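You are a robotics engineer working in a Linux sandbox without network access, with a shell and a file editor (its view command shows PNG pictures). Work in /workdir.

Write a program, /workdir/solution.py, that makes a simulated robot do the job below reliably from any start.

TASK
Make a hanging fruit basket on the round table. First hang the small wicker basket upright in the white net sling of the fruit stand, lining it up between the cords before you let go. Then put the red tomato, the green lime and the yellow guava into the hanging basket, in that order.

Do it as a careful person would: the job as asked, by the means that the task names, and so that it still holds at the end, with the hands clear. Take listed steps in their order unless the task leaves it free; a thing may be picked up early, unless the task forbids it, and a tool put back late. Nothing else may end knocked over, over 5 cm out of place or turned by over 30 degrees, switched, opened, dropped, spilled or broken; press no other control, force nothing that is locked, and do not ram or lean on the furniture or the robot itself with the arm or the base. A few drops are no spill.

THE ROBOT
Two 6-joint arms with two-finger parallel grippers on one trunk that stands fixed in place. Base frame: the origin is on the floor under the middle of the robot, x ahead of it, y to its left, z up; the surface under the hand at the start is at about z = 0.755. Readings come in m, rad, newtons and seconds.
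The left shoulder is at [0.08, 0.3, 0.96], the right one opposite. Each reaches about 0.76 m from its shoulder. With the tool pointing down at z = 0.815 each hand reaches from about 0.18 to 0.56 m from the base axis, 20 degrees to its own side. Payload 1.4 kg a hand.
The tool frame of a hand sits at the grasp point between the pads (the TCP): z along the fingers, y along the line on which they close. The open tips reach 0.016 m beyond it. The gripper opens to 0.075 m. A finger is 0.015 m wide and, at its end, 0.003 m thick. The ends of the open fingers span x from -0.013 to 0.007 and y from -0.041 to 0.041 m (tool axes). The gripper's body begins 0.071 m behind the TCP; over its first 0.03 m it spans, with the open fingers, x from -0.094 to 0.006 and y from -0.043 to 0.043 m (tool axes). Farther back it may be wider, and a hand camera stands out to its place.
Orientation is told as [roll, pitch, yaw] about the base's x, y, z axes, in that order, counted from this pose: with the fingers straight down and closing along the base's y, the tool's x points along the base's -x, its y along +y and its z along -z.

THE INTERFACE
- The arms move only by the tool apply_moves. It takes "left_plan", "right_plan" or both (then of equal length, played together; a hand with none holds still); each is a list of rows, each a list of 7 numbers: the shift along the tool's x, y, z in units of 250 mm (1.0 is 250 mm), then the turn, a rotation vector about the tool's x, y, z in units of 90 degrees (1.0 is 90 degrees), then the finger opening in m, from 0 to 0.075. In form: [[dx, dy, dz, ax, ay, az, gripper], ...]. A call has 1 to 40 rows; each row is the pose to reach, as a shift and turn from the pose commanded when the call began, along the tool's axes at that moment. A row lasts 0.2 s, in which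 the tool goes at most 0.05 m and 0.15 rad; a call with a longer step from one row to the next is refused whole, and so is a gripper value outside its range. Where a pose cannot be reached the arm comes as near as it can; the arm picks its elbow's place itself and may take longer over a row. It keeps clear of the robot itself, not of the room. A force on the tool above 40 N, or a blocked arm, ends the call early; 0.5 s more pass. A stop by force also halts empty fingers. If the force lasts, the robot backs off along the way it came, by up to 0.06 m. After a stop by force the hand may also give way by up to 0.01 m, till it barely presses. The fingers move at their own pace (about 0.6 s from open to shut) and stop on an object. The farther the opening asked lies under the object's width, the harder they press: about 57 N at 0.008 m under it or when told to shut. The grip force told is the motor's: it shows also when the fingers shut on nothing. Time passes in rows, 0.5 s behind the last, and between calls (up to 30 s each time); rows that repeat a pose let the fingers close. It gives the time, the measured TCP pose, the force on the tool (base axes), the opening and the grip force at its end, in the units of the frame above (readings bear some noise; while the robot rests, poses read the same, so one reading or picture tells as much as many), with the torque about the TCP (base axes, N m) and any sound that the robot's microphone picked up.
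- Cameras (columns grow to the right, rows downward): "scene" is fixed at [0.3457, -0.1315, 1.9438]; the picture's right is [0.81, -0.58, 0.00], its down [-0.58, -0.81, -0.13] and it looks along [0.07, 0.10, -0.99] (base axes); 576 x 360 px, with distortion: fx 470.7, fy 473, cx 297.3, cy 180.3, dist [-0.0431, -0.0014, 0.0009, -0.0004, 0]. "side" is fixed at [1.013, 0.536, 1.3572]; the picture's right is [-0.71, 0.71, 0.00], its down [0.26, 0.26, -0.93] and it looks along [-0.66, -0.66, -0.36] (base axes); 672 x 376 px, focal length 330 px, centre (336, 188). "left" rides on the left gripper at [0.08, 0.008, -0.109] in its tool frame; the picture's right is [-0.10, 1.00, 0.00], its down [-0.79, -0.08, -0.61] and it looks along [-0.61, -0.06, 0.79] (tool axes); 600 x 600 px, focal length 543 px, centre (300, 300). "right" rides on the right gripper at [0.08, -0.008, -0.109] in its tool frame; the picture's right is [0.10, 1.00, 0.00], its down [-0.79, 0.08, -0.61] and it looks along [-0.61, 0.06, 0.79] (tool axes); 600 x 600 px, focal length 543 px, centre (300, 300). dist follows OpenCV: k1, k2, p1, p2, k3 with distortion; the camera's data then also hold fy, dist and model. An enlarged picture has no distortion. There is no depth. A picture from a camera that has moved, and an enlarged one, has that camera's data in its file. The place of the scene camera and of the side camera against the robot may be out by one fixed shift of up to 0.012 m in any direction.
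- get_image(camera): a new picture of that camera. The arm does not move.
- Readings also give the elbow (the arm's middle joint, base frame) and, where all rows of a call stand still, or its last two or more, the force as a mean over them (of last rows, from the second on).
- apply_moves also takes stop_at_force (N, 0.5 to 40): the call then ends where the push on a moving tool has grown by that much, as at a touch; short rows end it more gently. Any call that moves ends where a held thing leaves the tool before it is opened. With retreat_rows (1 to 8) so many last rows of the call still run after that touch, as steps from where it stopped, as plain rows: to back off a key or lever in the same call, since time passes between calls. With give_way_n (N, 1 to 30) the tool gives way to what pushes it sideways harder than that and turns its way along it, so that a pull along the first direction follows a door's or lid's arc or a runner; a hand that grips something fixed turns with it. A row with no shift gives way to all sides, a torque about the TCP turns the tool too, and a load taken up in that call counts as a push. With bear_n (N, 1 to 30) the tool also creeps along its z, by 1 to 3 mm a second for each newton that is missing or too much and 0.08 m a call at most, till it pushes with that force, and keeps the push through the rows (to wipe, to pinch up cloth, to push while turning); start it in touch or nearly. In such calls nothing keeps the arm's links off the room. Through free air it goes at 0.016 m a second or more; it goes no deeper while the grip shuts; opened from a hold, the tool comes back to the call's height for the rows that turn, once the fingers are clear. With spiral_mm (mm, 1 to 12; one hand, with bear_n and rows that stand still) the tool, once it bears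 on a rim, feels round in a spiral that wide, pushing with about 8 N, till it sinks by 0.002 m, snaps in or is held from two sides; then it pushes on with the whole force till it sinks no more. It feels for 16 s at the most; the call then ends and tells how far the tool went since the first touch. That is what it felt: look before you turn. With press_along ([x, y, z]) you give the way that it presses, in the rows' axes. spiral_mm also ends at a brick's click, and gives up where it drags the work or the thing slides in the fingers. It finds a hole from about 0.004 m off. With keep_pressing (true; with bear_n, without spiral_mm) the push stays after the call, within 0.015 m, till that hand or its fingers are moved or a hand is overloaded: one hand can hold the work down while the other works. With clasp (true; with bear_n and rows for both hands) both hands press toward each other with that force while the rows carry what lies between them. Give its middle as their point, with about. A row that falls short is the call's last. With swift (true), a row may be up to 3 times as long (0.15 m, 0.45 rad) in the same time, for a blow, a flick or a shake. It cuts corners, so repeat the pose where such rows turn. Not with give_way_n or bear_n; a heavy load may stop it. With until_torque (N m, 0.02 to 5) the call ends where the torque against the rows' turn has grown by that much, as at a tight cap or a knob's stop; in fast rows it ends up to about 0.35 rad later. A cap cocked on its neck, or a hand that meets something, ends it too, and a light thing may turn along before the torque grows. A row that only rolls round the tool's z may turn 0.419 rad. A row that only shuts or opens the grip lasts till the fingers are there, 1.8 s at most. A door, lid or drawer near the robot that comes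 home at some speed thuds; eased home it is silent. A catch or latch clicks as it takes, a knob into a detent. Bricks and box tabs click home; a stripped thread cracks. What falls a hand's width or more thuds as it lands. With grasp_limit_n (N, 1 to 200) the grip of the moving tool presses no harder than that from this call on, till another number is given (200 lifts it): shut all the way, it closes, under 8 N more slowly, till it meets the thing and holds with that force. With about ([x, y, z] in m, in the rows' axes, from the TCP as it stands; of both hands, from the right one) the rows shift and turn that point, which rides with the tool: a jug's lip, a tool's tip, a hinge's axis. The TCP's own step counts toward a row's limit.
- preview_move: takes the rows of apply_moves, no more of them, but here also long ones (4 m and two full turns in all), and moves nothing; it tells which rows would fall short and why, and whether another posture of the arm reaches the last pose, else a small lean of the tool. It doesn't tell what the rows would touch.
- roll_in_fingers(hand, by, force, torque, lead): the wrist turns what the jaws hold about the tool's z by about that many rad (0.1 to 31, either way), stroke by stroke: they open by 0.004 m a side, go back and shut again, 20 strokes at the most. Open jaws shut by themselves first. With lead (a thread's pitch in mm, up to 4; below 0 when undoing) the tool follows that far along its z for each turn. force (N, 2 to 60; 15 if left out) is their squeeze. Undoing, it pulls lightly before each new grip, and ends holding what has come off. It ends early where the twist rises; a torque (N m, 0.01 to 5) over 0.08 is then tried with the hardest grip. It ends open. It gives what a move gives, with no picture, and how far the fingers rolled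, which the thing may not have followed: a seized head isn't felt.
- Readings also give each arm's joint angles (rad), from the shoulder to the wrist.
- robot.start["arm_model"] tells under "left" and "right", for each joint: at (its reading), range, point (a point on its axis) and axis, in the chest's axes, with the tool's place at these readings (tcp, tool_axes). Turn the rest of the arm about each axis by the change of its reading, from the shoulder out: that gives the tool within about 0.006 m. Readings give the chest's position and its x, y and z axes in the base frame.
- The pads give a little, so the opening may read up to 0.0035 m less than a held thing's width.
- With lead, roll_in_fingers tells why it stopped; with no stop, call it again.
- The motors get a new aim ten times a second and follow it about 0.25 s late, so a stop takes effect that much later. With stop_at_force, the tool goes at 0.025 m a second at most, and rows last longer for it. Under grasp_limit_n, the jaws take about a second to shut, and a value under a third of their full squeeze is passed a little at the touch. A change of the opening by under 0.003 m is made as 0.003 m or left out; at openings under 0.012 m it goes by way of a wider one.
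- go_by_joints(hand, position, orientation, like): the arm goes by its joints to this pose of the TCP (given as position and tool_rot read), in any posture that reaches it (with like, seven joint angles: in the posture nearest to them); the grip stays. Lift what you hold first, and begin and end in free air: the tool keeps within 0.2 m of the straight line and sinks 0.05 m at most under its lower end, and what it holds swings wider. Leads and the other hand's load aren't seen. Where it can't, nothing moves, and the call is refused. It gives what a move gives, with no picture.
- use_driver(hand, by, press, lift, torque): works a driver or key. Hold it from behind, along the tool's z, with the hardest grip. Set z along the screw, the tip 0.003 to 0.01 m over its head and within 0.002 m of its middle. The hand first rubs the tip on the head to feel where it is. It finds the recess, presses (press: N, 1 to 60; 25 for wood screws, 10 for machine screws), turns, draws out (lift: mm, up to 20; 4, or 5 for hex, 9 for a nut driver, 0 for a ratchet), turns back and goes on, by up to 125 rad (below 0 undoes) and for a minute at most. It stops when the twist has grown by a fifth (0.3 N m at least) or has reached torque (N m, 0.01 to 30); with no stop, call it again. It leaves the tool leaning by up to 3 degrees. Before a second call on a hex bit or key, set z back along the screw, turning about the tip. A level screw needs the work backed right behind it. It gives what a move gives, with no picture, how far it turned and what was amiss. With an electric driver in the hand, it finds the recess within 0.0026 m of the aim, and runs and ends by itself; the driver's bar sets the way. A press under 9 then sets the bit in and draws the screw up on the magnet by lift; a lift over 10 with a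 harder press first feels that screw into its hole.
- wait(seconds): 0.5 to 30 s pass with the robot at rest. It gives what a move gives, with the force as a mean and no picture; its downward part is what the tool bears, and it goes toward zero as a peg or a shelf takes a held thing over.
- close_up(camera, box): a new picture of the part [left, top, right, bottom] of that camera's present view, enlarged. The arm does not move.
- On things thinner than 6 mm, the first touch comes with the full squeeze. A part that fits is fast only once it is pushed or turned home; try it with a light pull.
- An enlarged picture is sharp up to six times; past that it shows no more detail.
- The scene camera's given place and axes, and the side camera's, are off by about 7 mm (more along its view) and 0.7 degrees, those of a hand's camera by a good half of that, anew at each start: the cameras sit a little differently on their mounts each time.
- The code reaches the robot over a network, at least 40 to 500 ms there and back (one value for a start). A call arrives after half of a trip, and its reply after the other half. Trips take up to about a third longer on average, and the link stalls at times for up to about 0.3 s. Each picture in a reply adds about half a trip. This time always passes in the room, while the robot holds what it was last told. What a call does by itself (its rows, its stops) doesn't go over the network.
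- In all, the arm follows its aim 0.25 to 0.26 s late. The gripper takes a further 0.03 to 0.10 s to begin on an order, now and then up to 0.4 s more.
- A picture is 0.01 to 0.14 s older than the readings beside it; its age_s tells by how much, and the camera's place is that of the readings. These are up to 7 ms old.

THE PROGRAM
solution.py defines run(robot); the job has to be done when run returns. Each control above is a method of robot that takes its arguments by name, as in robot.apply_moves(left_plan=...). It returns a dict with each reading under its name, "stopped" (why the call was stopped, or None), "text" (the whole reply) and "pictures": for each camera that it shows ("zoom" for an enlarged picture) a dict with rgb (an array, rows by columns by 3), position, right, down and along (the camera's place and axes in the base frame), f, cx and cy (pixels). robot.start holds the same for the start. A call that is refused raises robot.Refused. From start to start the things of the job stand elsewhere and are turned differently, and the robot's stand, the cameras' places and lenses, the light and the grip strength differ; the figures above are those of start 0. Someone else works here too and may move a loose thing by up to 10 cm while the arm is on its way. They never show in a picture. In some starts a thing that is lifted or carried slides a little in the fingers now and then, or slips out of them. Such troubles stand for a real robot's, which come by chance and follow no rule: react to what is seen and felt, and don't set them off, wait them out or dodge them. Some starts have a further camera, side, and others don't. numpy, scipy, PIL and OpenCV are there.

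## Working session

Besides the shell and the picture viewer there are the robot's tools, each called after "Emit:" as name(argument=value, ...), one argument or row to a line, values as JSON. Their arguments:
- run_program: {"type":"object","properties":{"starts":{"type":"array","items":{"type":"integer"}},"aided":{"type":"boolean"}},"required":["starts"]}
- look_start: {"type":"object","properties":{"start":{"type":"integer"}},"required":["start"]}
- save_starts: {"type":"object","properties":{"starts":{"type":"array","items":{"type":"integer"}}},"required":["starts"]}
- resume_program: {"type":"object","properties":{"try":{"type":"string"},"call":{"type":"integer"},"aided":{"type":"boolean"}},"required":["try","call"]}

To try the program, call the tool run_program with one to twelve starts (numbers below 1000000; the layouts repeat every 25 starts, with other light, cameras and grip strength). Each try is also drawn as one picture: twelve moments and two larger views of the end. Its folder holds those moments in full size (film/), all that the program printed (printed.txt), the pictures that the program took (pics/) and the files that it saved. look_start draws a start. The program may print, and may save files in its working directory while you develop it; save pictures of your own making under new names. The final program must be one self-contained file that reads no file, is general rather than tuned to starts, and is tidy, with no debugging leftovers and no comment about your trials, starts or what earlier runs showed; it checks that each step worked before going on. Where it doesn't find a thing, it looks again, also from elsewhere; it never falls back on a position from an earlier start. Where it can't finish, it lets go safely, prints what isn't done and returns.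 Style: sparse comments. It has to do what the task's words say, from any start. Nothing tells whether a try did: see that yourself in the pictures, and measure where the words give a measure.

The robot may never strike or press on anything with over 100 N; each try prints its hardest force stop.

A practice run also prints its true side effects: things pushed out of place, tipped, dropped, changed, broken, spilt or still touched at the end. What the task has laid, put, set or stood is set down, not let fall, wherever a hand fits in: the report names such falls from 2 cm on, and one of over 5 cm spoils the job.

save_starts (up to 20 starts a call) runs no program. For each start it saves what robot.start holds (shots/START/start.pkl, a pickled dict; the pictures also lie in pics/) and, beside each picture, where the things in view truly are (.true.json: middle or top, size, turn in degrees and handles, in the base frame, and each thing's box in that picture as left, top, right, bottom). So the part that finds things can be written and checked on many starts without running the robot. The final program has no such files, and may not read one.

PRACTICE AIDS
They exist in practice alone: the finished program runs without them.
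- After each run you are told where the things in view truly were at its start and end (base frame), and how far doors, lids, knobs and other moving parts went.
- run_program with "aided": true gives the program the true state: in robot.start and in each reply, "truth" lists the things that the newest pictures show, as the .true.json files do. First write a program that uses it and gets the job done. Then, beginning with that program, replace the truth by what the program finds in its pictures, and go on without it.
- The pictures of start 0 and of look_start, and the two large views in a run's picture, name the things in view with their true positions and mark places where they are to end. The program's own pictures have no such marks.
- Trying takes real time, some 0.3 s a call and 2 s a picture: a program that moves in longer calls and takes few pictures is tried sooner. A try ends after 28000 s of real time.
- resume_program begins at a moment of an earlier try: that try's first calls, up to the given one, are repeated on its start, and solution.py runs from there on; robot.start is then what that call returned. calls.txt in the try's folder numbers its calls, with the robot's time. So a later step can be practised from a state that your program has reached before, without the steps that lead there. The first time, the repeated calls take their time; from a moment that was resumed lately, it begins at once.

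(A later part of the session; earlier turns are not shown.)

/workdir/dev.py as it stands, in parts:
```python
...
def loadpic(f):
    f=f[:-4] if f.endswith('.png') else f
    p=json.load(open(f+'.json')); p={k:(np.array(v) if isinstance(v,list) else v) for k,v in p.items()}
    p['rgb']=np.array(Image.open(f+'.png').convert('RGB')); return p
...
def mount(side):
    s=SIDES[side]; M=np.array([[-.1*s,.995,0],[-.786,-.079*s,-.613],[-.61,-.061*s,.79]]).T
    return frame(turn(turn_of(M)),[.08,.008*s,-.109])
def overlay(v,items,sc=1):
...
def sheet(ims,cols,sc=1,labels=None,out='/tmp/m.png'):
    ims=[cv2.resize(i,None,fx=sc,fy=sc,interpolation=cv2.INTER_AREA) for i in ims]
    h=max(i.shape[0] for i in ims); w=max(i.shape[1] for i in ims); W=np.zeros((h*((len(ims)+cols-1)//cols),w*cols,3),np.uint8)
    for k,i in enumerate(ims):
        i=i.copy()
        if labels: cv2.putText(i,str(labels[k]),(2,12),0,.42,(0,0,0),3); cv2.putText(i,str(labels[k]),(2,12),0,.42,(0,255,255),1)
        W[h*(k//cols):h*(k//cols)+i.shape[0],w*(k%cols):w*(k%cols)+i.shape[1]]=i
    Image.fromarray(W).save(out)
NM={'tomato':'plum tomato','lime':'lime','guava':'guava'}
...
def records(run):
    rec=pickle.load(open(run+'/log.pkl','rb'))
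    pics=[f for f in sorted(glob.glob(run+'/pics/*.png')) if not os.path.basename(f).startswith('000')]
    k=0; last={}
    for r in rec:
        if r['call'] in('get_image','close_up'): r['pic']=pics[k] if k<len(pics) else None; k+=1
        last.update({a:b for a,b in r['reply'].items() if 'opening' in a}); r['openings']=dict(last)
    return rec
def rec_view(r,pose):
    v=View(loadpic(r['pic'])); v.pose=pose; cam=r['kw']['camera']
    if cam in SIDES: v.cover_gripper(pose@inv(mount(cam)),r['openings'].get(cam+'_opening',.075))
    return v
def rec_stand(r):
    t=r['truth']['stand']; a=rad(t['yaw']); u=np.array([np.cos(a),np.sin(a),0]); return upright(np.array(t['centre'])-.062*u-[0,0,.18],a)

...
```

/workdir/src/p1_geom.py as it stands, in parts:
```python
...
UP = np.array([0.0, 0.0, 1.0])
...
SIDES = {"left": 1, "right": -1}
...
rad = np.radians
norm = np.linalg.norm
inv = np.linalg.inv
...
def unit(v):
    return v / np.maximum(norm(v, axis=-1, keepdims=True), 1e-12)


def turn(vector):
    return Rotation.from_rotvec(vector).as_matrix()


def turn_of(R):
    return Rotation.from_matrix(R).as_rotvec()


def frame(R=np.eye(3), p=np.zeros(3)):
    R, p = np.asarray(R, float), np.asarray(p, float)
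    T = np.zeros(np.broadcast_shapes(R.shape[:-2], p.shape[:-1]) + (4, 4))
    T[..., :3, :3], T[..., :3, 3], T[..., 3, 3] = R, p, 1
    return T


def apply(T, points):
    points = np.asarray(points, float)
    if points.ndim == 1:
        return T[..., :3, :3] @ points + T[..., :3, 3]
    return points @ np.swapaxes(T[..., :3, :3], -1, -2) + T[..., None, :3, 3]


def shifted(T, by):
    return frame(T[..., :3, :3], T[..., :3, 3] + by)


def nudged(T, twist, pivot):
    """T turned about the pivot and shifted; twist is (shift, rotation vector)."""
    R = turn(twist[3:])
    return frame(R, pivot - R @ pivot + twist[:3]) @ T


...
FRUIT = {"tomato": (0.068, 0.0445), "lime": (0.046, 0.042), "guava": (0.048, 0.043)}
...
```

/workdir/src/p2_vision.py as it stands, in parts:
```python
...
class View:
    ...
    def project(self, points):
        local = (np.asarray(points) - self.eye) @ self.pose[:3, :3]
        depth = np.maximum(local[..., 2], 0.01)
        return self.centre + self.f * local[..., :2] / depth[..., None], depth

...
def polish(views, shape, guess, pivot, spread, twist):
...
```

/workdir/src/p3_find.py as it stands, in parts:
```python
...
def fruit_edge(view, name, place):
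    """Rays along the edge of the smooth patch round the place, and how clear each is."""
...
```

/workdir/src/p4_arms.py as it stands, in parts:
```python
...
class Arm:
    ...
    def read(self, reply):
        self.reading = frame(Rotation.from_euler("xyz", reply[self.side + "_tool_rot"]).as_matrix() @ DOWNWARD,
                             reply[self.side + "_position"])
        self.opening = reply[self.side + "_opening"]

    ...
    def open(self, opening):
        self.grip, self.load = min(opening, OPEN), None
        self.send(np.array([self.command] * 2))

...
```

```bash
cd /workdir && cat > /tmp/d.py <<'E'
from dev import *
S=[]
for run in sorted(glob.glob('runs/01[4-9]*')):
  if not os.path.exists(run+'/log.pkl'): continue
  for r in records(run):
    for f in r.get('fruit',[]):
        name,vp,places,(p,q)=f[:4]
        kind=[k for k in ('regard_lying','regard_fruit','spot_fruit') if k in r['stack']]
        if not kind or p is None or name not in r['truth'] or not r.get('pic'): continue
        kind=kind[0]; t=r['truth'][name]; v=rec_view(r,vp); W=r['things']['stand']@inv(rec_stand(r)); tf=apply(W,t['centre'])
        if norm(tf-p[:3,3])>.035 or sum(s['run']==run and s['name']==name and s['kind']==kind for s in S)>=(1 if kind=='spot_fruit' else 3): continue
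        dist=None; axes=turn(rad(t['yaw'])*UP)
        if kind=='regard_fruit':
            if not r.get('fits'): continue
            seen=r['fits'][0][5][0]; d=apply(W,r['truth']['basket']['centre'])-apply(seen,[0,0,.0315]); dist=norm(tf-d-v.eye); axes=p[:3,:3]; tf=tf-d
            v.free[:]=1
        elif t['tilt']>3: continue
        if kind=='spot_fruit': dist=norm(tf-v.eye)
        rays,clear=fruit_edge(v,name,p[:3,3])
        if (clear>.7).sum()<40: continue
        S.append(dict(run=run,name=name,kind=kind,rays=rays[clear>.7],eye=v.eye,p=p[:3,3],axes=axes,dist=dist,f=v.f,tf=tf))
pickle.dump(S,open('/tmp/S.pkl','wb'))
from collections import Counter
print(Counter((s['name'],s['kind']) for s in S))
E
cat > /tmp/e.py <<'E'
from dev import *
np.set_printoptions(precision=2)
S=pickle.load(open('/tmp/S.pkl','rb'))
def miss(s,shape,c):
    sq=np.diag(2/shape[:3])@s['axes'].T
    ways,mid=unit(s['rays']@sq.T),sq@(c-s['eye']); near=ways*(ways@mid)[:,None]-mid; a=unit(near)[:,2]
    return (norm(near,axis=1)-1+shape[3]*a*(1-a*a)+shape[4]*a*a*(1-a*a))*.022
for name in FRUIT:
  for quart in (0,1):
    ss=[s for s in S if s['name']==name]
    def err(x):
        sh=x[:5]*[1,1,1,1,quart]; out=[]
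        for s,c in zip(ss,x[5:].reshape(-1,3)):
            m=miss(s,sh,c)/.0005; out.append(np.sign(m)*np.sqrt(np.log1p(m*m))*.5)
            out.append([(norm(c-s['eye'])-s['dist'])/(.015*s['dist']) if s['dist'] else (norm(c-s['p']))/.03])
        return np.concatenate(out)
    x=least_squares(err,np.r_[FRUIT[name][0],FRUIT[name][1],FRUIT[name][1],0,0,np.ravel([s['p'] for s in ss])],x_scale=np.r_[.01,.01,.01,1,1,[.01]*3*len(ss)],max_nfev=40).x
    sh=x[:5]*[1,1,1,1,quart]; print(name,sh*[1e3,1e3,1e3,1,1])
    for k in ('regard_lying','regard_fruit','spot_fruit'):
        z=[(s,c) for s,c in zip(ss,x[5:].reshape(-1,3)) if s['kind']==k]
        print('  ',k,'rms',np.array([np.sqrt(np.median(miss(s,sh,c)**2))*1e3 for s,c in z]).mean().round(2),'dist%',np.array([(norm(c-s['eye'])/s['dist']-1)*100 for s,c in z if s['dist']]), (np.mean([s['axes'].T@(c-s['tf']) for s,c in z],0)*1e3 if k=='regard_fruit' else ''))
E
python -c "import sys; sys.path.insert(0,'.'); exec(open('/tmp/d.py').read())"; python -c "import sys; sys.path.insert(0,'.'); exec(open('/tmp/e.py').read())"
```

```text
Counter({('tomato', 'regard_lying'): 17, ('lime', 'regard_lying'): 13, ('tomato', 'regard_fruit'): 8, ('guava', 'regard_lying'): 8, ('lime', 'regard_fruit'): 5, ('guava', 'regard_fruit'): 4})
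tomato [57.94 41.57 47.9  -0.1   0.  ]
   regard_lying rms 0.37 dist% [] 
   regard_fruit rms 18.0 dist% [-0.72 -0.67 -0.82 -0.67  2.04  1.05 -0.44  0.79] [34.2  32.65 62.26]
   spot_fruit rms nan dist% [] 
tomato [58.28 40.9  56.79 -0.23  0.29]
   regard_lying rms 0.38 dist% [] 
   regard_fruit rms 17.23 dist% [-0.73 -0.66 -0.84 -0.67  2.09  0.83 -0.29  0.99] [33.94 34.66 59.68]
   spot_fruit rms nan dist% [] 
lime [45.08 41.87 41.38  0.01  0.  ]
   regard_lying rms 0.32 dist% [] 
   regard_fruit rms 13.7 dist% [-0.87 -0.64  0.28  0.77  0.6 ] [ 36.04 -97.99  59.97]
   spot_fruit rms nan dist% [] 
lime [45.3  41.96 44.43 -0.03  0.15]
   regard_lying rms 0.3 dist% [] 
   regard_fruit rms 13.34 dist% [-0.82 -0.63  0.36  0.7   0.55] [ 36.4  -97.54  59.17]
   spot_fruit rms nan dist% [] 
guava [41.36 40.35 50.54  0.5   0.  ]
   regard_lying rms 0.34 dist% [] 
   regard_fruit rms 7.82 dist% [-0.72 -0.44  1.66 -0.33] [-53.42  12.    32.92]
   spot_fruit rms nan dist% [] 
guava [42.1  41.29 57.77  0.33  0.36]
   regard_lying rms 0.33 dist% [] 
   regard_fruit rms 7.16 dist% [-0.75 -0.15  1.67 -0.56] [-53.85  11.92  31.23]
   spot_fruit rms nan dist% [] <string>:21: RuntimeWarning: Mean of empty slice.
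numpy/_core/_methods.py:144: RuntimeWarning: invalid value encountered in scalar divide
  ret = ret.dtype.type(ret / rcount)
```

```bash
cd /workdir && sed -i 's/if (clear>.7).sum()<40: continue/if (clear>.5).sum()<36: continue/; s/rays\[clear>.7\]/rays[clear>.5]/' /tmp/d.py && sed -i "s/^def miss/for s in S:\n    if s['dist']: s['p']=s['eye']+unit(s['p']-s['eye'])*s['dist']\ndef miss/; s/out.append(np.sign(m)\*np.sqrt(np.log1p(m\*m))\*.5)/out.append(m\/(1+m*m)**.25*.5)/" /tmp/e.py && python -c "import sys; sys.path.insert(0,'.'); exec(open('/tmp/d.py').read())"; python -W ignore -c "import sys; sys.path.insert(0,'.'); exec(open('/tmp/e.py').read())"
```

```text
Counter({('tomato', 'regard_lying'): 17, ('lime', 'regard_lying'): 13, ('tomato', 'regard_fruit'): 8, ('guava', 'regard_lying'): 8, ('lime', 'regard_fruit'): 5, ('guava', 'regard_fruit'): 4})
tomato [ 91.65  82.64 123.37  -0.11  -0.  ]
   regard_lying rms 0.55 dist% [] 
   regard_fruit rms 2.8 dist% [-9.06 -4.18  0.52 -7.92 -2.2  -2.14 -2.13 -2.15] [14.46 39.69 41.43]
   spot_fruit rms nan dist% [] 
tomato [104.42  76.5  166.66  -0.22   0.97]
   regard_lying rms 0.49 dist% [] 
   regard_fruit rms 2.3 dist% [-7.91 -5.75  0.81 -7.05 -0.26  0.06 -1.46 -1.48] [24.59 33.71 47.14]
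   spot_fruit rms nan dist% [] 
lime [73.58 67.18 67.72  0.07  0.  ]
   regard_lying rms 0.39 dist% [] 
   regard_fruit rms 5.37 dist% [-10.21 -11.87   2.5    2.36   2.48] [ 34.95 -80.47  54.06]
   spot_fruit rms nan dist% [] 
lime [74.24 64.83 90.81 -0.13  0.68]
   regard_lying rms 0.39 dist% [] 
   regard_fruit rms 4.72 dist% [ -9.19 -10.57   2.36   2.5    2.33] [ 39.28 -84.8   56.69]
   spot_fruit rms nan dist% [] 
guava [44.38 42.82 53.29  0.48 -0.  ]
   regard_lying rms 0.36 dist% [] 
   regard_fruit rms 4.02 dist% [-16.75   3.71   5.45   3.96] [-42.57   1.45  36.31]
   spot_fruit rms nan dist% [] 
guava [53.41 43.59 76.11 -0.07  0.98]
   regard_lying rms 0.45 dist% [] 
   regard_fruit rms 3.86 dist% [-14.18   3.17   4.96   3.41] [-46.38   1.56  29.49]
   spot_fruit rms nan dist% [] 
```

```bash
cd /workdir && sed -i "s/if not r.get('fits'): continue/if not r.get('fits') or run<'runs\/016': continue/; s/kind=\[k for k in ('regard_lying','regard_fruit','spot_fruit') if k in r\['stack'\]\]/kind=[k for k in ('regard_lying','regard_fruit') if k in r['stack']] or ['spot_fruit']*(r['kw']['camera']=='scene' and 'look_inside' not in r['stack'] and 'stand' in r['things'])/" /tmp/d.py && python -c "import sys; sys.path.insert(0,'.'); exec(open('/tmp/d.py').read())"; python -W ignore -c "import sys; sys.path.insert(0,'.'); exec(open('/tmp/e.py').read())"
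```

```text
Counter({('tomato', 'regard_lying'): 17, ('lime', 'regard_lying'): 13, ('tomato', 'spot_fruit'): 8, ('lime', 'spot_fruit'): 8, ('guava', 'spot_fruit'): 8, ('guava', 'regard_lying'): 8, ('tomato', 'regard_fruit'): 4, ('lime', 'regard_fruit'): 3, ('guava', 'regard_fruit'): 3})
tomato [59.44 40.97 45.7  -0.11  0.  ]
   regard_lying rms 0.44 dist% [] 
   regard_fruit rms 0.39 dist% [ 1.4   1.6  -1.41  0.23] [-0.88 -2.73 -5.32]
   spot_fruit rms 0.53 dist% [-0.11 -0.63 -0.57  0.13 -0.71  0.61  0.74 -0.51] 
tomato [59.56 40.67 54.51 -0.21  0.28]
   regard_lying rms 0.41 dist% [] 
   regard_fruit rms 0.38 dist% [ 1.69  1.88 -1.07  0.62] [-1.25 -2.69 -6.88]
   spot_fruit rms 0.53 dist% [-0.17 -0.78 -0.76 -0.08 -0.82  0.43  0.55 -0.69] 
lime [42.32 39.84 40.08  0.02 -0.  ]
   regard_lying rms 0.33 dist% [] 
   regard_fruit rms 0.52 dist% [-3.31 -2.13 -1.97] [-3.15 -0.26  1.64]
   spot_fruit rms 0.42 dist% [0.38 0.89 1.37 1.27 0.7  1.36 1.43 0.46] 
lime [42.49 39.86 42.88 -0.03  0.15]
   regard_lying rms 0.31 dist% [] 
   regard_fruit rms 0.5 dist% [-3.31 -2.29 -1.96] [-3.55 -0.27  1.19]
   spot_fruit rms 0.43 dist% [0.47 0.91 1.33 1.24 0.73 1.41 1.53 0.44] 
guava [43.37 39.99 47.62  0.5   0.  ]
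   regard_lying rms 0.37 dist% [] 
   regard_fruit rms 0.5 dist% [-0.37  1.12 -0.55] [ 0.73 -0.02  0.95]
   spot_fruit rms 0.63 dist% [-1.44 -0.3   1.4  -1.01 -0.59  0.16  0.64  1.15] 
guava [43.73 40.4  54.06  0.34  0.32]
   regard_lying rms 0.32 dist% [] 
   regard_fruit rms 0.45 dist% [-0.75  0.53 -1.22] [-0.83  0.1  -0.05]
   spot_fruit rms 0.61 dist% [-1.   -0.11  1.35 -0.83 -0.4   0.52  1.04  1.14] 
```

```bash
cd /workdir && sed -i "s/    x=least_squares/        \n    x=least_squares/; s/^        return np.concatenate(out)/            if s['kind']=='regard_fruit': out.append((c-s['tf'])\/.0015)\n        return np.concatenate(out)/" /tmp/e.py && python -W ignore -c "import sys; sys.path.insert(0,'.'); exec(open('/tmp/e.py').read())"; cat > /tmp/a.py <<'E'
from dev import *
rec=records('runs/016_start11'); ims=[]
for r in rec:
    if r['kw'].get('camera')=='side' and r['n'] in (3,20,160,168): print(r['n'],r['pic'])
import glob
for s in (0,3,11):
    p=loadpic(f'shots/{s}/pics/000_side'); 
    t=json.load(open(f'shots/{s}/pics/000_side.true.json'))['things']
    for x in t:
        if x['name'] in NM.values(): print(x)
    break
E
python -c "import sys; sys.path.insert(0,'.'); exec(open('/tmp/a.py').read())"
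```

```text
tomato [60.39 41.37 43.27  0.08  0.  ]
   regard_lying rms 0.45 dist% [] 
   regard_fruit rms 0.5 dist% [ 0.5   0.64 -1.41 -0.39] [-0.44 -2.66 -2.7 ]
   spot_fruit rms 0.57 dist% [ 0.31 -0.21 -0.18  0.6  -0.3   1.05  1.23 -0.17] 
tomato [60.48 41.35 44.82  0.07  0.06]
   regard_lying rms 0.44 dist% [] 
   regard_fruit rms 0.5 dist% [ 0.5   0.61 -1.41 -0.39] [-0.49 -2.64 -2.81]
   spot_fruit rms 0.57 dist% [ 0.33 -0.2  -0.18  0.61 -0.29  1.06  1.24 -0.17] 
lime [42.48 40.1  40.55  0.02  0.  ]
   regard_lying rms 0.33 dist% [] 
   regard_fruit rms 0.54 dist% [-1.73 -1.05 -0.92] [-1.83 -0.26  0.68]
   spot_fruit rms 0.43 dist% [0.71 1.24 1.66 1.58 1.05 1.66 1.73 0.77] 
lime [42.65 40.12 43.08 -0.02  0.14]
   regard_lying rms 0.31 dist% [] 
   regard_fruit rms 0.54 dist% [-1.74 -1.09 -0.93] [-2.13 -0.3   0.3 ]
   spot_fruit rms 0.44 dist% [0.79 1.26 1.63 1.55 1.08 1.72 1.84 0.76] 
guava [43.33 40.06 47.52  0.48 -0.  ]
   regard_lying rms 0.38 dist% [] 
   regard_fruit rms 0.51 dist% [-0.29  0.63 -0.41] [ 0.42 -0.02  0.7 ]
   spot_fruit rms 0.63 dist% [-1.39 -0.27  1.42 -0.98 -0.55  0.2   0.67  1.17] 
guava [43.71 40.44 53.52  0.37  0.28]
   regard_lying rms 0.33 dist% [] 
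   regard_fruit rms 0.47 dist% [-0.47  0.43 -0.7 ] [-0.41  0.05  0.  ]
   spot_fruit rms 0.61 dist% [-0.97 -0.04  1.46 -0.76 -0.33  0.55  1.07  1.23] 
3 runs/016_start11/pics/003_zoom.png
{'name': 'plum tomato', 'centre': [0.334, -0.116, 0.778], 'size': [0.072, 0.048, 0.046], 'yaw': 18.0, 'tilt': 0, 'foot_top_z': [0.755, 0.801], 'box': [336, 235, 351, 252]}
{'name': 'lime', 'centre': [0.412, 0.096, 0.777], 'size': [0.048, 0.045, 0.044], 'yaw': 79.0, 'tilt': 0, 'foot_top_z': [0.755, 0.799], 'box': [372, 274, 389, 282]}
{'name': 'guava', 'centre': [0.245, -0.028, 0.777], 'size': [0.052, 0.046, 0.045], 'yaw': -75.0, 'tilt': 0, 'foot_top_z': [0.755, 0.8], 'box': [374, 236, 389, 250]}
```

```bash
cd /workdir && sed -n 1,50p runs/016_start11/log.txt | grep -E "fit|measured" | cut -c1-120 | sed -n 6,32p; cat > /tmp/a.py <<'E'
from dev import *
rec=records('runs/016_start11'); ims=[]; lab=[]
for i,r in enumerate(rec):
    if r['n'] in (27,46):
        f=r['fits'][-1]; n=len(f[1])
        for rr,pose in zip(rec[i-n+1:i+1],f[1]):
            v=rec_view(rr,pose); W=r['things']['stand']@inv(rec_stand(r)); tb=apply(W,r['truth']['basket']['centre'])
            im=overlay(v,[(basket_outline,f[5][0],(0,255,255))],2); c=v.project(tb)[0]*2; h=int(.15*v.f/v.project(tb)[1]*2)
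            im=cv2.getRectSubPix(im,(2*h,2*h),tuple(c.astype(float))); ims.append(cv2.resize(im,(480,480))); lab.append((r['n'],rr['kw']['camera']))
sheet(ims,3,1,lab)
E
python -c "import sys; sys.path.insert(0,'.'); exec(open('/tmp/a.py').read())"
```

```text
[8 13s]  fit baske 1 q 0.33 d [-0.5  8.1  4.4] [0.1 0.5 0.6] right
[11 18s]  fit baske 1 q 0.27 d [0.5 1.  3.3] [ 0.3 -0.2  0. ] right
[17 31s]  fit stand 1 q 0.26 d [ -4.2 -14.2   6.1] [-2.5  0.4  1. ] left
[22 40s]  fit stand 3 q 0.26 d [-0.2  0.2 -0.1] [-0.  -0.   0.1] left
[22 40s]  fit baske 3 q 0.28 d [ 2.3  0.1 -3.8] [ 2.5 -0.4 -0. ] left
[22 40s] measured basket [111.1  -0.4 313.4] tilt 2.4 | true [112.2   2.1 310. ] tilt 2 yaw 42.0
[27 46s]  fit stand 3 q 0.26 d [ 0.   0.1 -0.1] [-0.  -0.   0.1] left
[27 46s]  fit baske 3 q 0.28 d [2.9 2.  2.3] [0.5 0.5 0. ] left
[27 46s] measured basket [110.2  -2.3 306. ] tilt 0.8 | true [108.7   5.7 302. ] tilt 1 yaw 41.0
[32 51s]  fit stand 3 q 0.26 d [ 0.1  0.2 -0. ] [ 0.  -0.   0.1] left
[32 51s]  fit baske 3 q 0.28 d [-2.4 -4.2 -2.5] [-0.1 -0.1  0. ] left
[32 51s] measured basket [111.3   3.9 279.1] tilt 0.3 | true [110.8   7.8 275. ] tilt 1 yaw 41.0
[37 56s]  fit stand 3 q 0.26 d [-0.2 -0.5 -0.1] [-0. -0.  0.] left
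[37 56s]  fit baske 3 q 0.29 d [-3.  -3.2 -1.4] [-0.1 -0.1 -0. ] left
[37 56s] measured basket [112.1   5.2 282.5] tilt 0.6 | true [112.9   4.2 277. ] tilt 1 yaw 41.0
[42 61s]  fit stand 3 q 0.25 d [ 0.1  0.3 -0. ] [-0.  -0.   0.1] left
[42 61s]  fit baske 3 q 0.27 d [-0.7  0.6 -0. ] [ 1.2  0.2 -0. ] left
[42 61s] measured basket [113.   -0.6 276. ] tilt 1.3 | true [112.9  -4.2 278. ] tilt 0 yaw 41.0
[46 65s]  fit stand 3 q 0.24 d [-0.1 -0.2 -0.1] [-0. -0. -0.] left
[46 65s]  fit baske 3 q 0.28 d [ 5.   4.9 -8.7] [-1.5 -0.1  0. ] left
[46 65s] measured basket [111.4  -8.3 261.9] tilt 0.8 | true [112.2  -3.5 267. ] tilt 1 yaw 42.0
[49 71s]  fit stand 1 q 0.23 d [-2.9  1.5 -0.6] [-0.2  0.  -0. ] left
[54 75s]  fit stand 3 q 0.27 d [-0.   0.  -0.1] [-0. -0. -0.] left
[54 75s]  fit baske 3 q 0.31 d [-3.7 -5.7  8. ] [ 0.5 -0.   0. ] left
[54 75s] measured basket [110.9   7.5 326.8] tilt 0.3 | true [112.2   7.8 327. ] tilt 1 yaw 42.0
[59 80s]  fit stand 3 q 0.25 d [ 0.1 -0.  -0. ] [-0.  -0.  -0.1] left
[59 80s]  fit baske 3 q 0.28 d [1.7 2.4 0.8] [-0.2  0.1 -0. ] left
```

View /tmp/m.png

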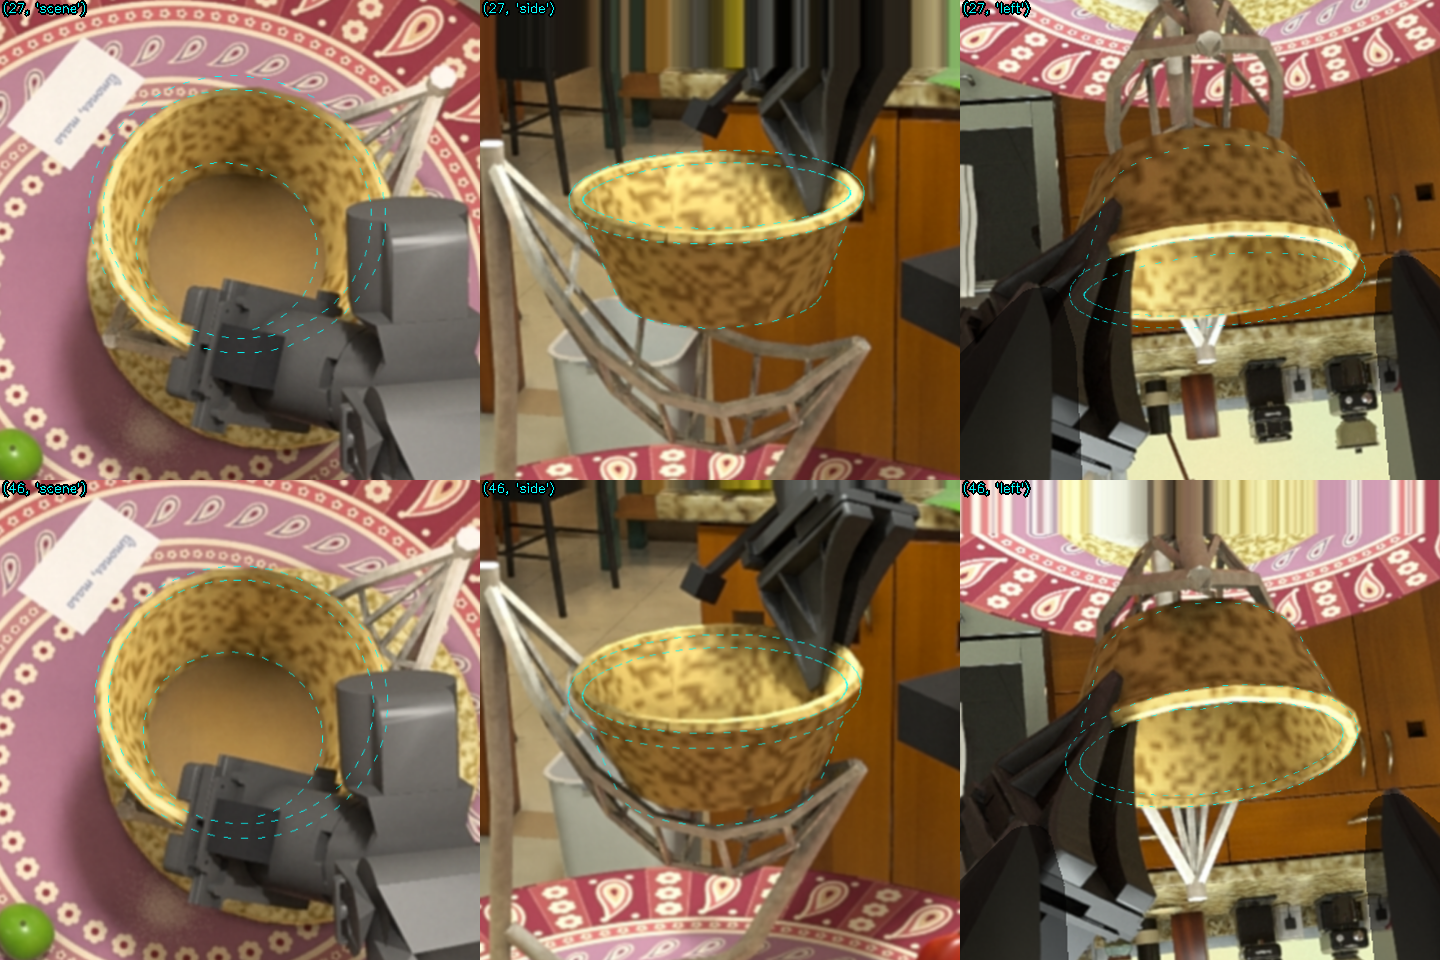

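```bash
cd /workdir && cat > /tmp/a.py <<'E'
from dev import *
np.set_printoptions(precision=1)
for run in sorted(glob.glob('runs/016*')):
    rec=records(run); out=[]
    for a,b in zip(rec,rec[1:]):
        cam=b['kw'].get('camera')
        if a['call']=='apply_moves' and cam in SIDES:
            j=json.load(open(b['pic'][:-4]+'.json')); raw=frame(turn(turn_of(np.array([j['right'],j['down'],j['along']]).T)),j['position'])
            st=json.load(open(run+f'/pics/000_{cam}.json'))
            tool=raw@inv(mount(cam)); out.append(norm(tool[:3,3]-a['reply'][cam+'_position'])*1e3)
    print(run,np.array(out),j.get('age_s'))
rec=records('runs/016_start11')
for r in rec[18:47]:
    t=apply(inv(rec_stand(r)),r['truth']['basket']['centre'])*1e3
    print(r['n'],r['call'],r['kw'].get('camera'),r['reply'].get('t'),t, r['reply'].get('right_position'), r['reply'].get('right_joint angles'))
E
python -c "import sys; sys.path.insert(0,'.'); exec(open('/tmp/a.py').read())"; sed -n 18,30p runs/016_start11/calls.txt | cut -c1-100
```

```text
runs/016_start1 [0.3 0.4 0.6 1.  0.5 0.8 0.6 0.6 0.4 0.7 0.4 0.5 0.5 0.8 0.6 0.5 1.  1.  1.  0.8 0.5] 0.022
runs/016_start11 [0.7 0.4 1.1 0.5 0.3 0.3 1.3 0.7 1.2 1.1 1.  1.1 0.9 1.  0.7 1.1 1.4 1.3 0.7 0.8 1.2 1.1] 0.048
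runs/016_start19 [0.1 0.4 0.4 0.8 0.5 0.5 1.  1.4 2.7 1.6 0.9 1.2 0.8 1.1 0.7 2.8 3.2 1.2 0.8 1.  1.  1.1 0.9 1.1 1.3 1.1 0.7 0.7 0.7 1.6] 0.067
runs/016_start8 [0.3 0.7 0.6 0.7 0.8 0.5 0.3 0.5 0.7 0.5 0.8 0.7 1.1 0.6 0.7 0.8 0.4 0.8 0.8 1.7 0.8 1.1] 0.035
19 apply_moves None 40.5 [112.2   2.1 310. ] [0.5031, -0.0841, 1.0906] [0.297, 0.428, 0.0, 1.045, 1.045, 0.859, -1.206]
20 close_up scene None [112.2   2.1 310. ] None None
21 close_up side None [112.2   2.1 310. ] None None
22 get_image left None [112.2   2.1 310. ] None None
23 apply_moves None 44.8 [108.7   8.5 294. ] [0.5007, -0.0862, 1.0741] [0.307, 0.401, 0.0, 1.133, 1.002, 0.904, -1.216]
24 apply_moves None 45.7 [108.7   5.7 301. ] [0.5019, -0.0845, 1.0792] [0.311, 0.403, 0.0, 1.117, 1.002, 0.906, -1.222]
25 close_up scene None [108.7   5.7 301. ] None None
26 close_up side None [108.7   5.7 301. ] None None
27 get_image left None [108.7   5.7 302. ] None None
28 apply_moves None 50.1 [110.8   6.4 269. ] [0.5015, -0.0838, 1.0495] [0.314, 0.394, 0.0, 1.236, 0.916, 0.913, -1.227]
29 apply_moves None 51.1 [111.5   7.1 276. ] [0.4992, -0.0838, 1.0553] [0.316, 0.374, 0.0, 1.25, 0.906, 0.913, -1.223]
30 close_up scene None [111.5   7.1 276. ] None None
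31 close_up side None [111.5   7.1 276. ] None None
32 get_image left None [110.8   7.8 275. ] None None
33 apply_moves None 55.5 [111.5   5.7 284. ] [0.5, -0.0821, 1.0627] [0.319, 0.375, 0.0, 1.223, 0.918, 0.915, -1.216]
34 apply_moves None 56.4 [112.9   4.2 282. ] [0.5005, -0.0814, 1.0599] [0.321, 0.38, 0.0, 1.223, 0.916, 0.915, -1.216]
35 close_up scene None [112.9   4.2 281. ] None None
36 close_up side None [112.9   4.2 281. ] None None
37 get_image left None [112.9   4.2 277. ] None None
38 apply_moves None 60.3 [113.6  -2.1 274. ] [0.5042, -0.0757, 1.0544] [0.33, 0.417, 0.0, 1.189, 0.93, 0.916, -1.21]
39 apply_moves None 61.2 [113.6  -2.1 274. ] [0.5051, -0.077, 1.0547] [0.326, 0.417, 0.0, 1.189, 0.929, 0.915, -1.206]
40 close_up scene None [113.6  -2.1 274. ] None None
41 close_up side None [113.6  -3.5 277. ] None None
42 get_image left None [112.9  -4.2 278. ] None None
43 apply_moves None 65.2 [112.9  -2.8 269. ] [0.5065, -0.0778, 1.0492] [0.325, 0.419, 0.0, 1.204, 0.913, 0.916, -1.211]
44 close_up scene None [112.9  -2.8 269. ] None None
45 close_up side None [112.2  -3.5 267. ] None None
46 get_image left None [112.2  -3.5 267. ] None None
47 apply_moves None 70.2 [112.9   2.8 308. ] [0.5029, -0.0837, 1.088] [0.297, 0.417, 0.0, 1.073, 1.023, 0.862, -1.204]
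18 39.5 s apply_moves
19 40.5 s apply_moves
20 40.7 s close_up
21 41.2 s close_up
22 41.6 s get_image
23 44.8 s apply_moves
24 45.7 s apply_moves
25 46.0 s close_up
26 46.4 s close_up
27 47.0 s get_image
28 50.1 s apply_moves
29 51.1 s apply_moves
30 51.3 s close_up
```

```bash
cd /workdir && cat > /tmp/a.py <<'E'
from dev import *
np.set_printoptions(precision=1)
rec=records('runs/016_start11'); ims=[]; lab=[]
for i,r in enumerate(rec):
    if r['n'] in (22,27,32,37,42,46):
        f=r['fits'][-1]; n=len(f[1]); vs=[rec_view(rr,pose) for rr,pose in zip(rec[i-n+1:i+1],f[1])]
        W=r['things']['stand']@inv(rec_stand(r)); tb=apply(W,r['truth']['basket']['centre']); guess,pivot,spread=f[2:5]
        S=lambda p: apply(inv(r['things']['stand']),apply(p,[0,0,.0335]))*1e3
        print(r['n'],'true',apply(inv(r['things']['stand']),tb)*1e3,'guess',S(guess),'got',S(f[5][0]))
        for nm,p in (('true',shifted(guess,tb+.002*UP-apply(guess,[0,0,.0335]))),('got',f[5][0])):
            tw=np.r_[apply(p@inv(guess),pivot)-pivot,turn_of(p[:3,:3]@guess[:3,:3].T)]
            tw,sc,q=polish(vs,basket_outline,guess,pivot,spread,tw); p=nudged(guess,tw,pivot)
            print('   ',nm,S(p),'score %.1f q %.3f'%(sc,q))
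            if nm=='true' and r['n'] in (27,46):
              for v in vs:
                im=overlay(v,[(basket_outline,p,(0,255,255))],2); c=v.project(tb)[0]*2; h=int(.12*v.f/v.project(tb)[1]*2)
                im=cv2.getRectSubPix(im,(2*h,2*h),tuple(c.astype(float))); ims.append(cv2.resize(im,(480,480)))
sheet(ims,3,1)
E
python -c "import sys; sys.path.insert(0,'.'); exec(open('/tmp/a.py').read())"
```

```text
22 true [112.2   2.1 310. ] guess [112.8   1.4 317.2] got [111.3  -0.3 313.4]
    true [111.2   1.9 312.7] score 19.1 q 0.229
    got [111.3  -0.3 313.5] score 31.5 q 0.279
27 true [108.7   5.7 302. ] guess [110.7   1.1 303.6] got [110.2  -2.4 306. ]
    true [107.8   6.4 302.5] score 31.8 q 0.280
    got [110.3  -2.4 306. ] score 31.1 q 0.276
32 true [110.8   7.8 275. ] guess [112.7  -0.9 281.6] got [111.4   3.7 279.1]
    true [111.    5.8 278.2] score 29.2 q 0.272
    got [111.2   3.6 279.1] score 32.2 q 0.282
37 true [112.9   4.2 277. ] guess [112.    1.3 283.9] got [111.9   5.7 282.5]
    true [112.2   4.6 281.7] score 28.2 q 0.265
    got [112.    5.5 282.6] score 33.5 q 0.286
42 true [112.9  -4.2 278. ] guess [112.2  -0.8 276. ] got [113.1  -0.8 276. ]
    true [113.1  -4.2 278.7] score 24.4 q 0.251
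    got [113.1  -0.7 276. ] score 29.5 q 0.271
46 true [112.2  -3.5 267. ] guess [111.4  -1.  270.6] got [111.3  -8.  261.9]
    true [111.6  -2.4 268.6] score 30.6 q 0.275
    got [111.3  -8.  261.9] score 29.5 q 0.278
```

View /tmp/m.png

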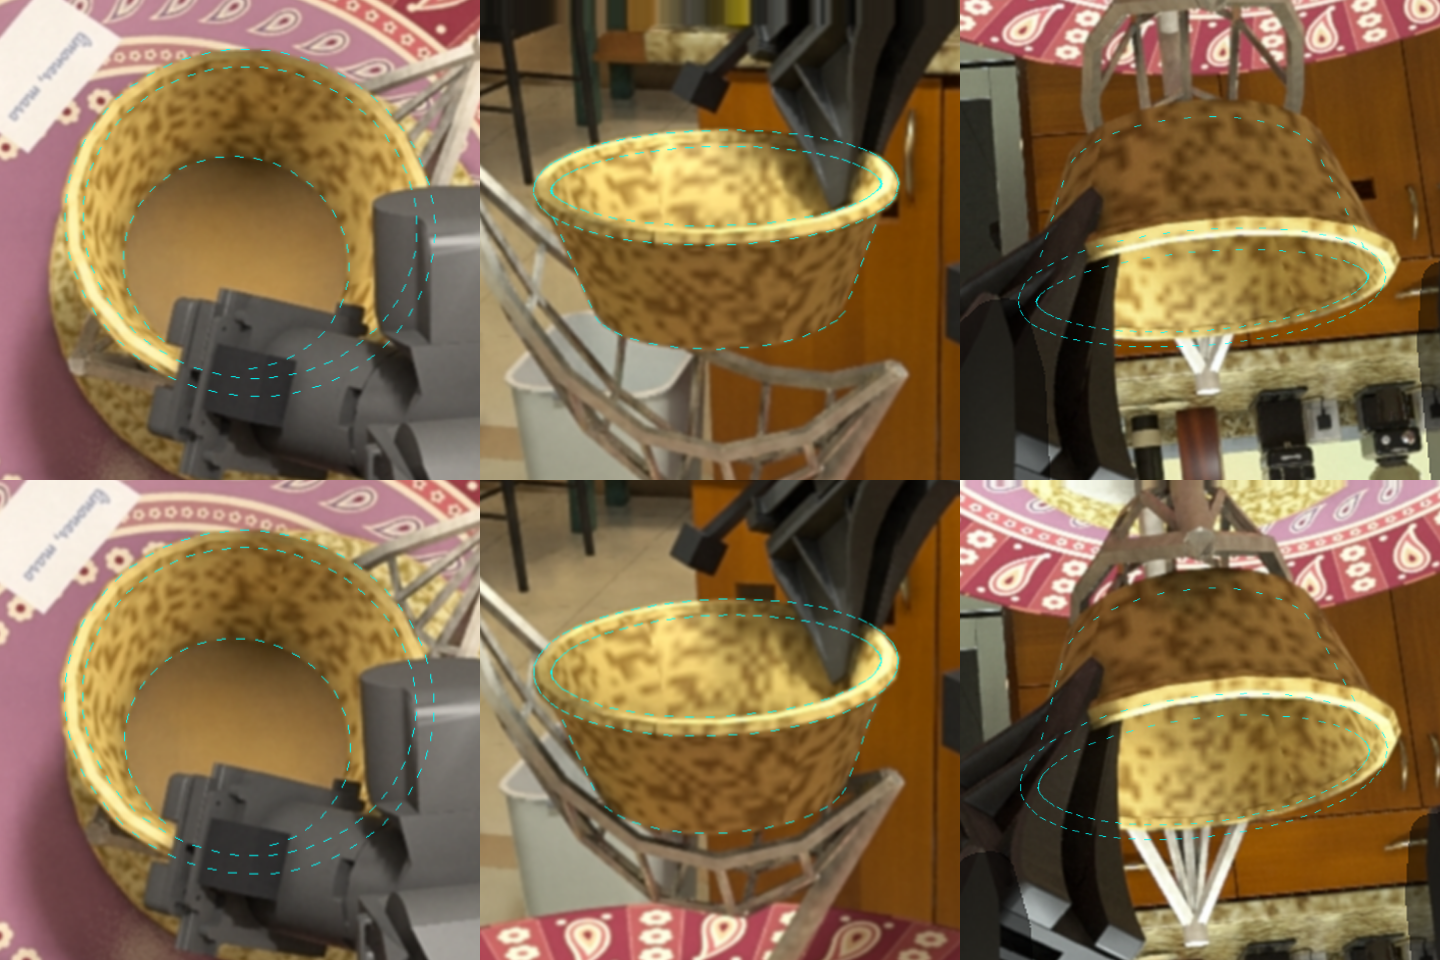

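```bash
cd /workdir && cat > /tmp/a.py <<'E'
from dev import *
np.set_printoptions(precision=1)
rec=records('runs/016_start11'); ims=[]; lab=[]
for i,r in enumerate(rec):
    if r['n'] in (17,49):
        f=r['fits'][-1]; v=rec_view(r,f[1][0]); guess,pivot,spread=f[2:5]; seen=f[5][0]
        res=[]
        rnd=np.random.default_rng(1)
        t0=np.r_[apply(seen@inv(guess),pivot)-pivot,turn_of(seen[:3,:3]@guess[:3,:3].T)]
        for k in range(40):
            tw,sc,q=polish([v],stand_outline,guess,pivot,spread,t0+rnd.standard_normal(6)*[.003,.003,.003,.02,.02,.02]*(k>0)); p=nudged(guess,tw,pivot)
            res.append((sc,q,apply(inv(seen)@p,[.112,0,.29])*1e3-[112,0,290],np.degrees(turn_of((inv(seen)@p)[:3,:3]))))
        print(r['n'],res[0])
        for x in sorted(res,key=lambda x:-x[0])[:4]: print('   ',x)
        ims.append(overlay(v,[(stand_outline,seen,(0,255,255))],2)[:900,150:1050])
sheet(ims,2,.8)
E
python -c "import sys; sys.path.insert(0,'.'); exec(open('/tmp/a.py').read())" | sed 's/np.float64//g; s/array//g'
```

```text
17 ((14.15103234078924), (0.25547229305552005), ([-0.5,  0. , -0.1]), ([-0.1,  0.1,  0. ]))
    ((14.764356163500416), (0.26034278137279826), ([-0. , -0.1, -0. ]), ([-0. ,  0. , -0.1]))
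    ((14.666716463106994), (0.2598428269706527), ([-0.2,  0. , -0.1]), ([-0.1,  0.1,  0. ]))
    ((14.49690402654482), (0.2586270059737962), ([-0.2,  0. , -0. ]), ([-0.,  0.,  0.]))
    ((14.452163707659444), (0.2583345524876443), ([-0.2,  0. , -0.1]), ([-0. ,  0.1,  0. ]))
49 ((9.829481589260174), (0.23196024797126727), ([-0.1, -0.1, -0.1]), ([0.1, 0. , 0.1]))
    ((11.537426979547389), (0.24321015568998974), ([-5.2, -0.6,  1.9]), ([ 0.1, -0. , -0.2]))
    ((11.072936762670992), (0.23919052785025935), ([-4.8, -0.5,  2. ]), ([-0. , -0.1, -0.1]))
    ((11.052741524993086), (0.23906575519487086), ([-4.9, -0.5,  2. ]), ([-0. , -0.1, -0.1]))
    ((10.954092615700901), (0.23826886365618735), ([-4.9, -0.5,  2. ]), ([-0. , -0.1, -0.1]))
```

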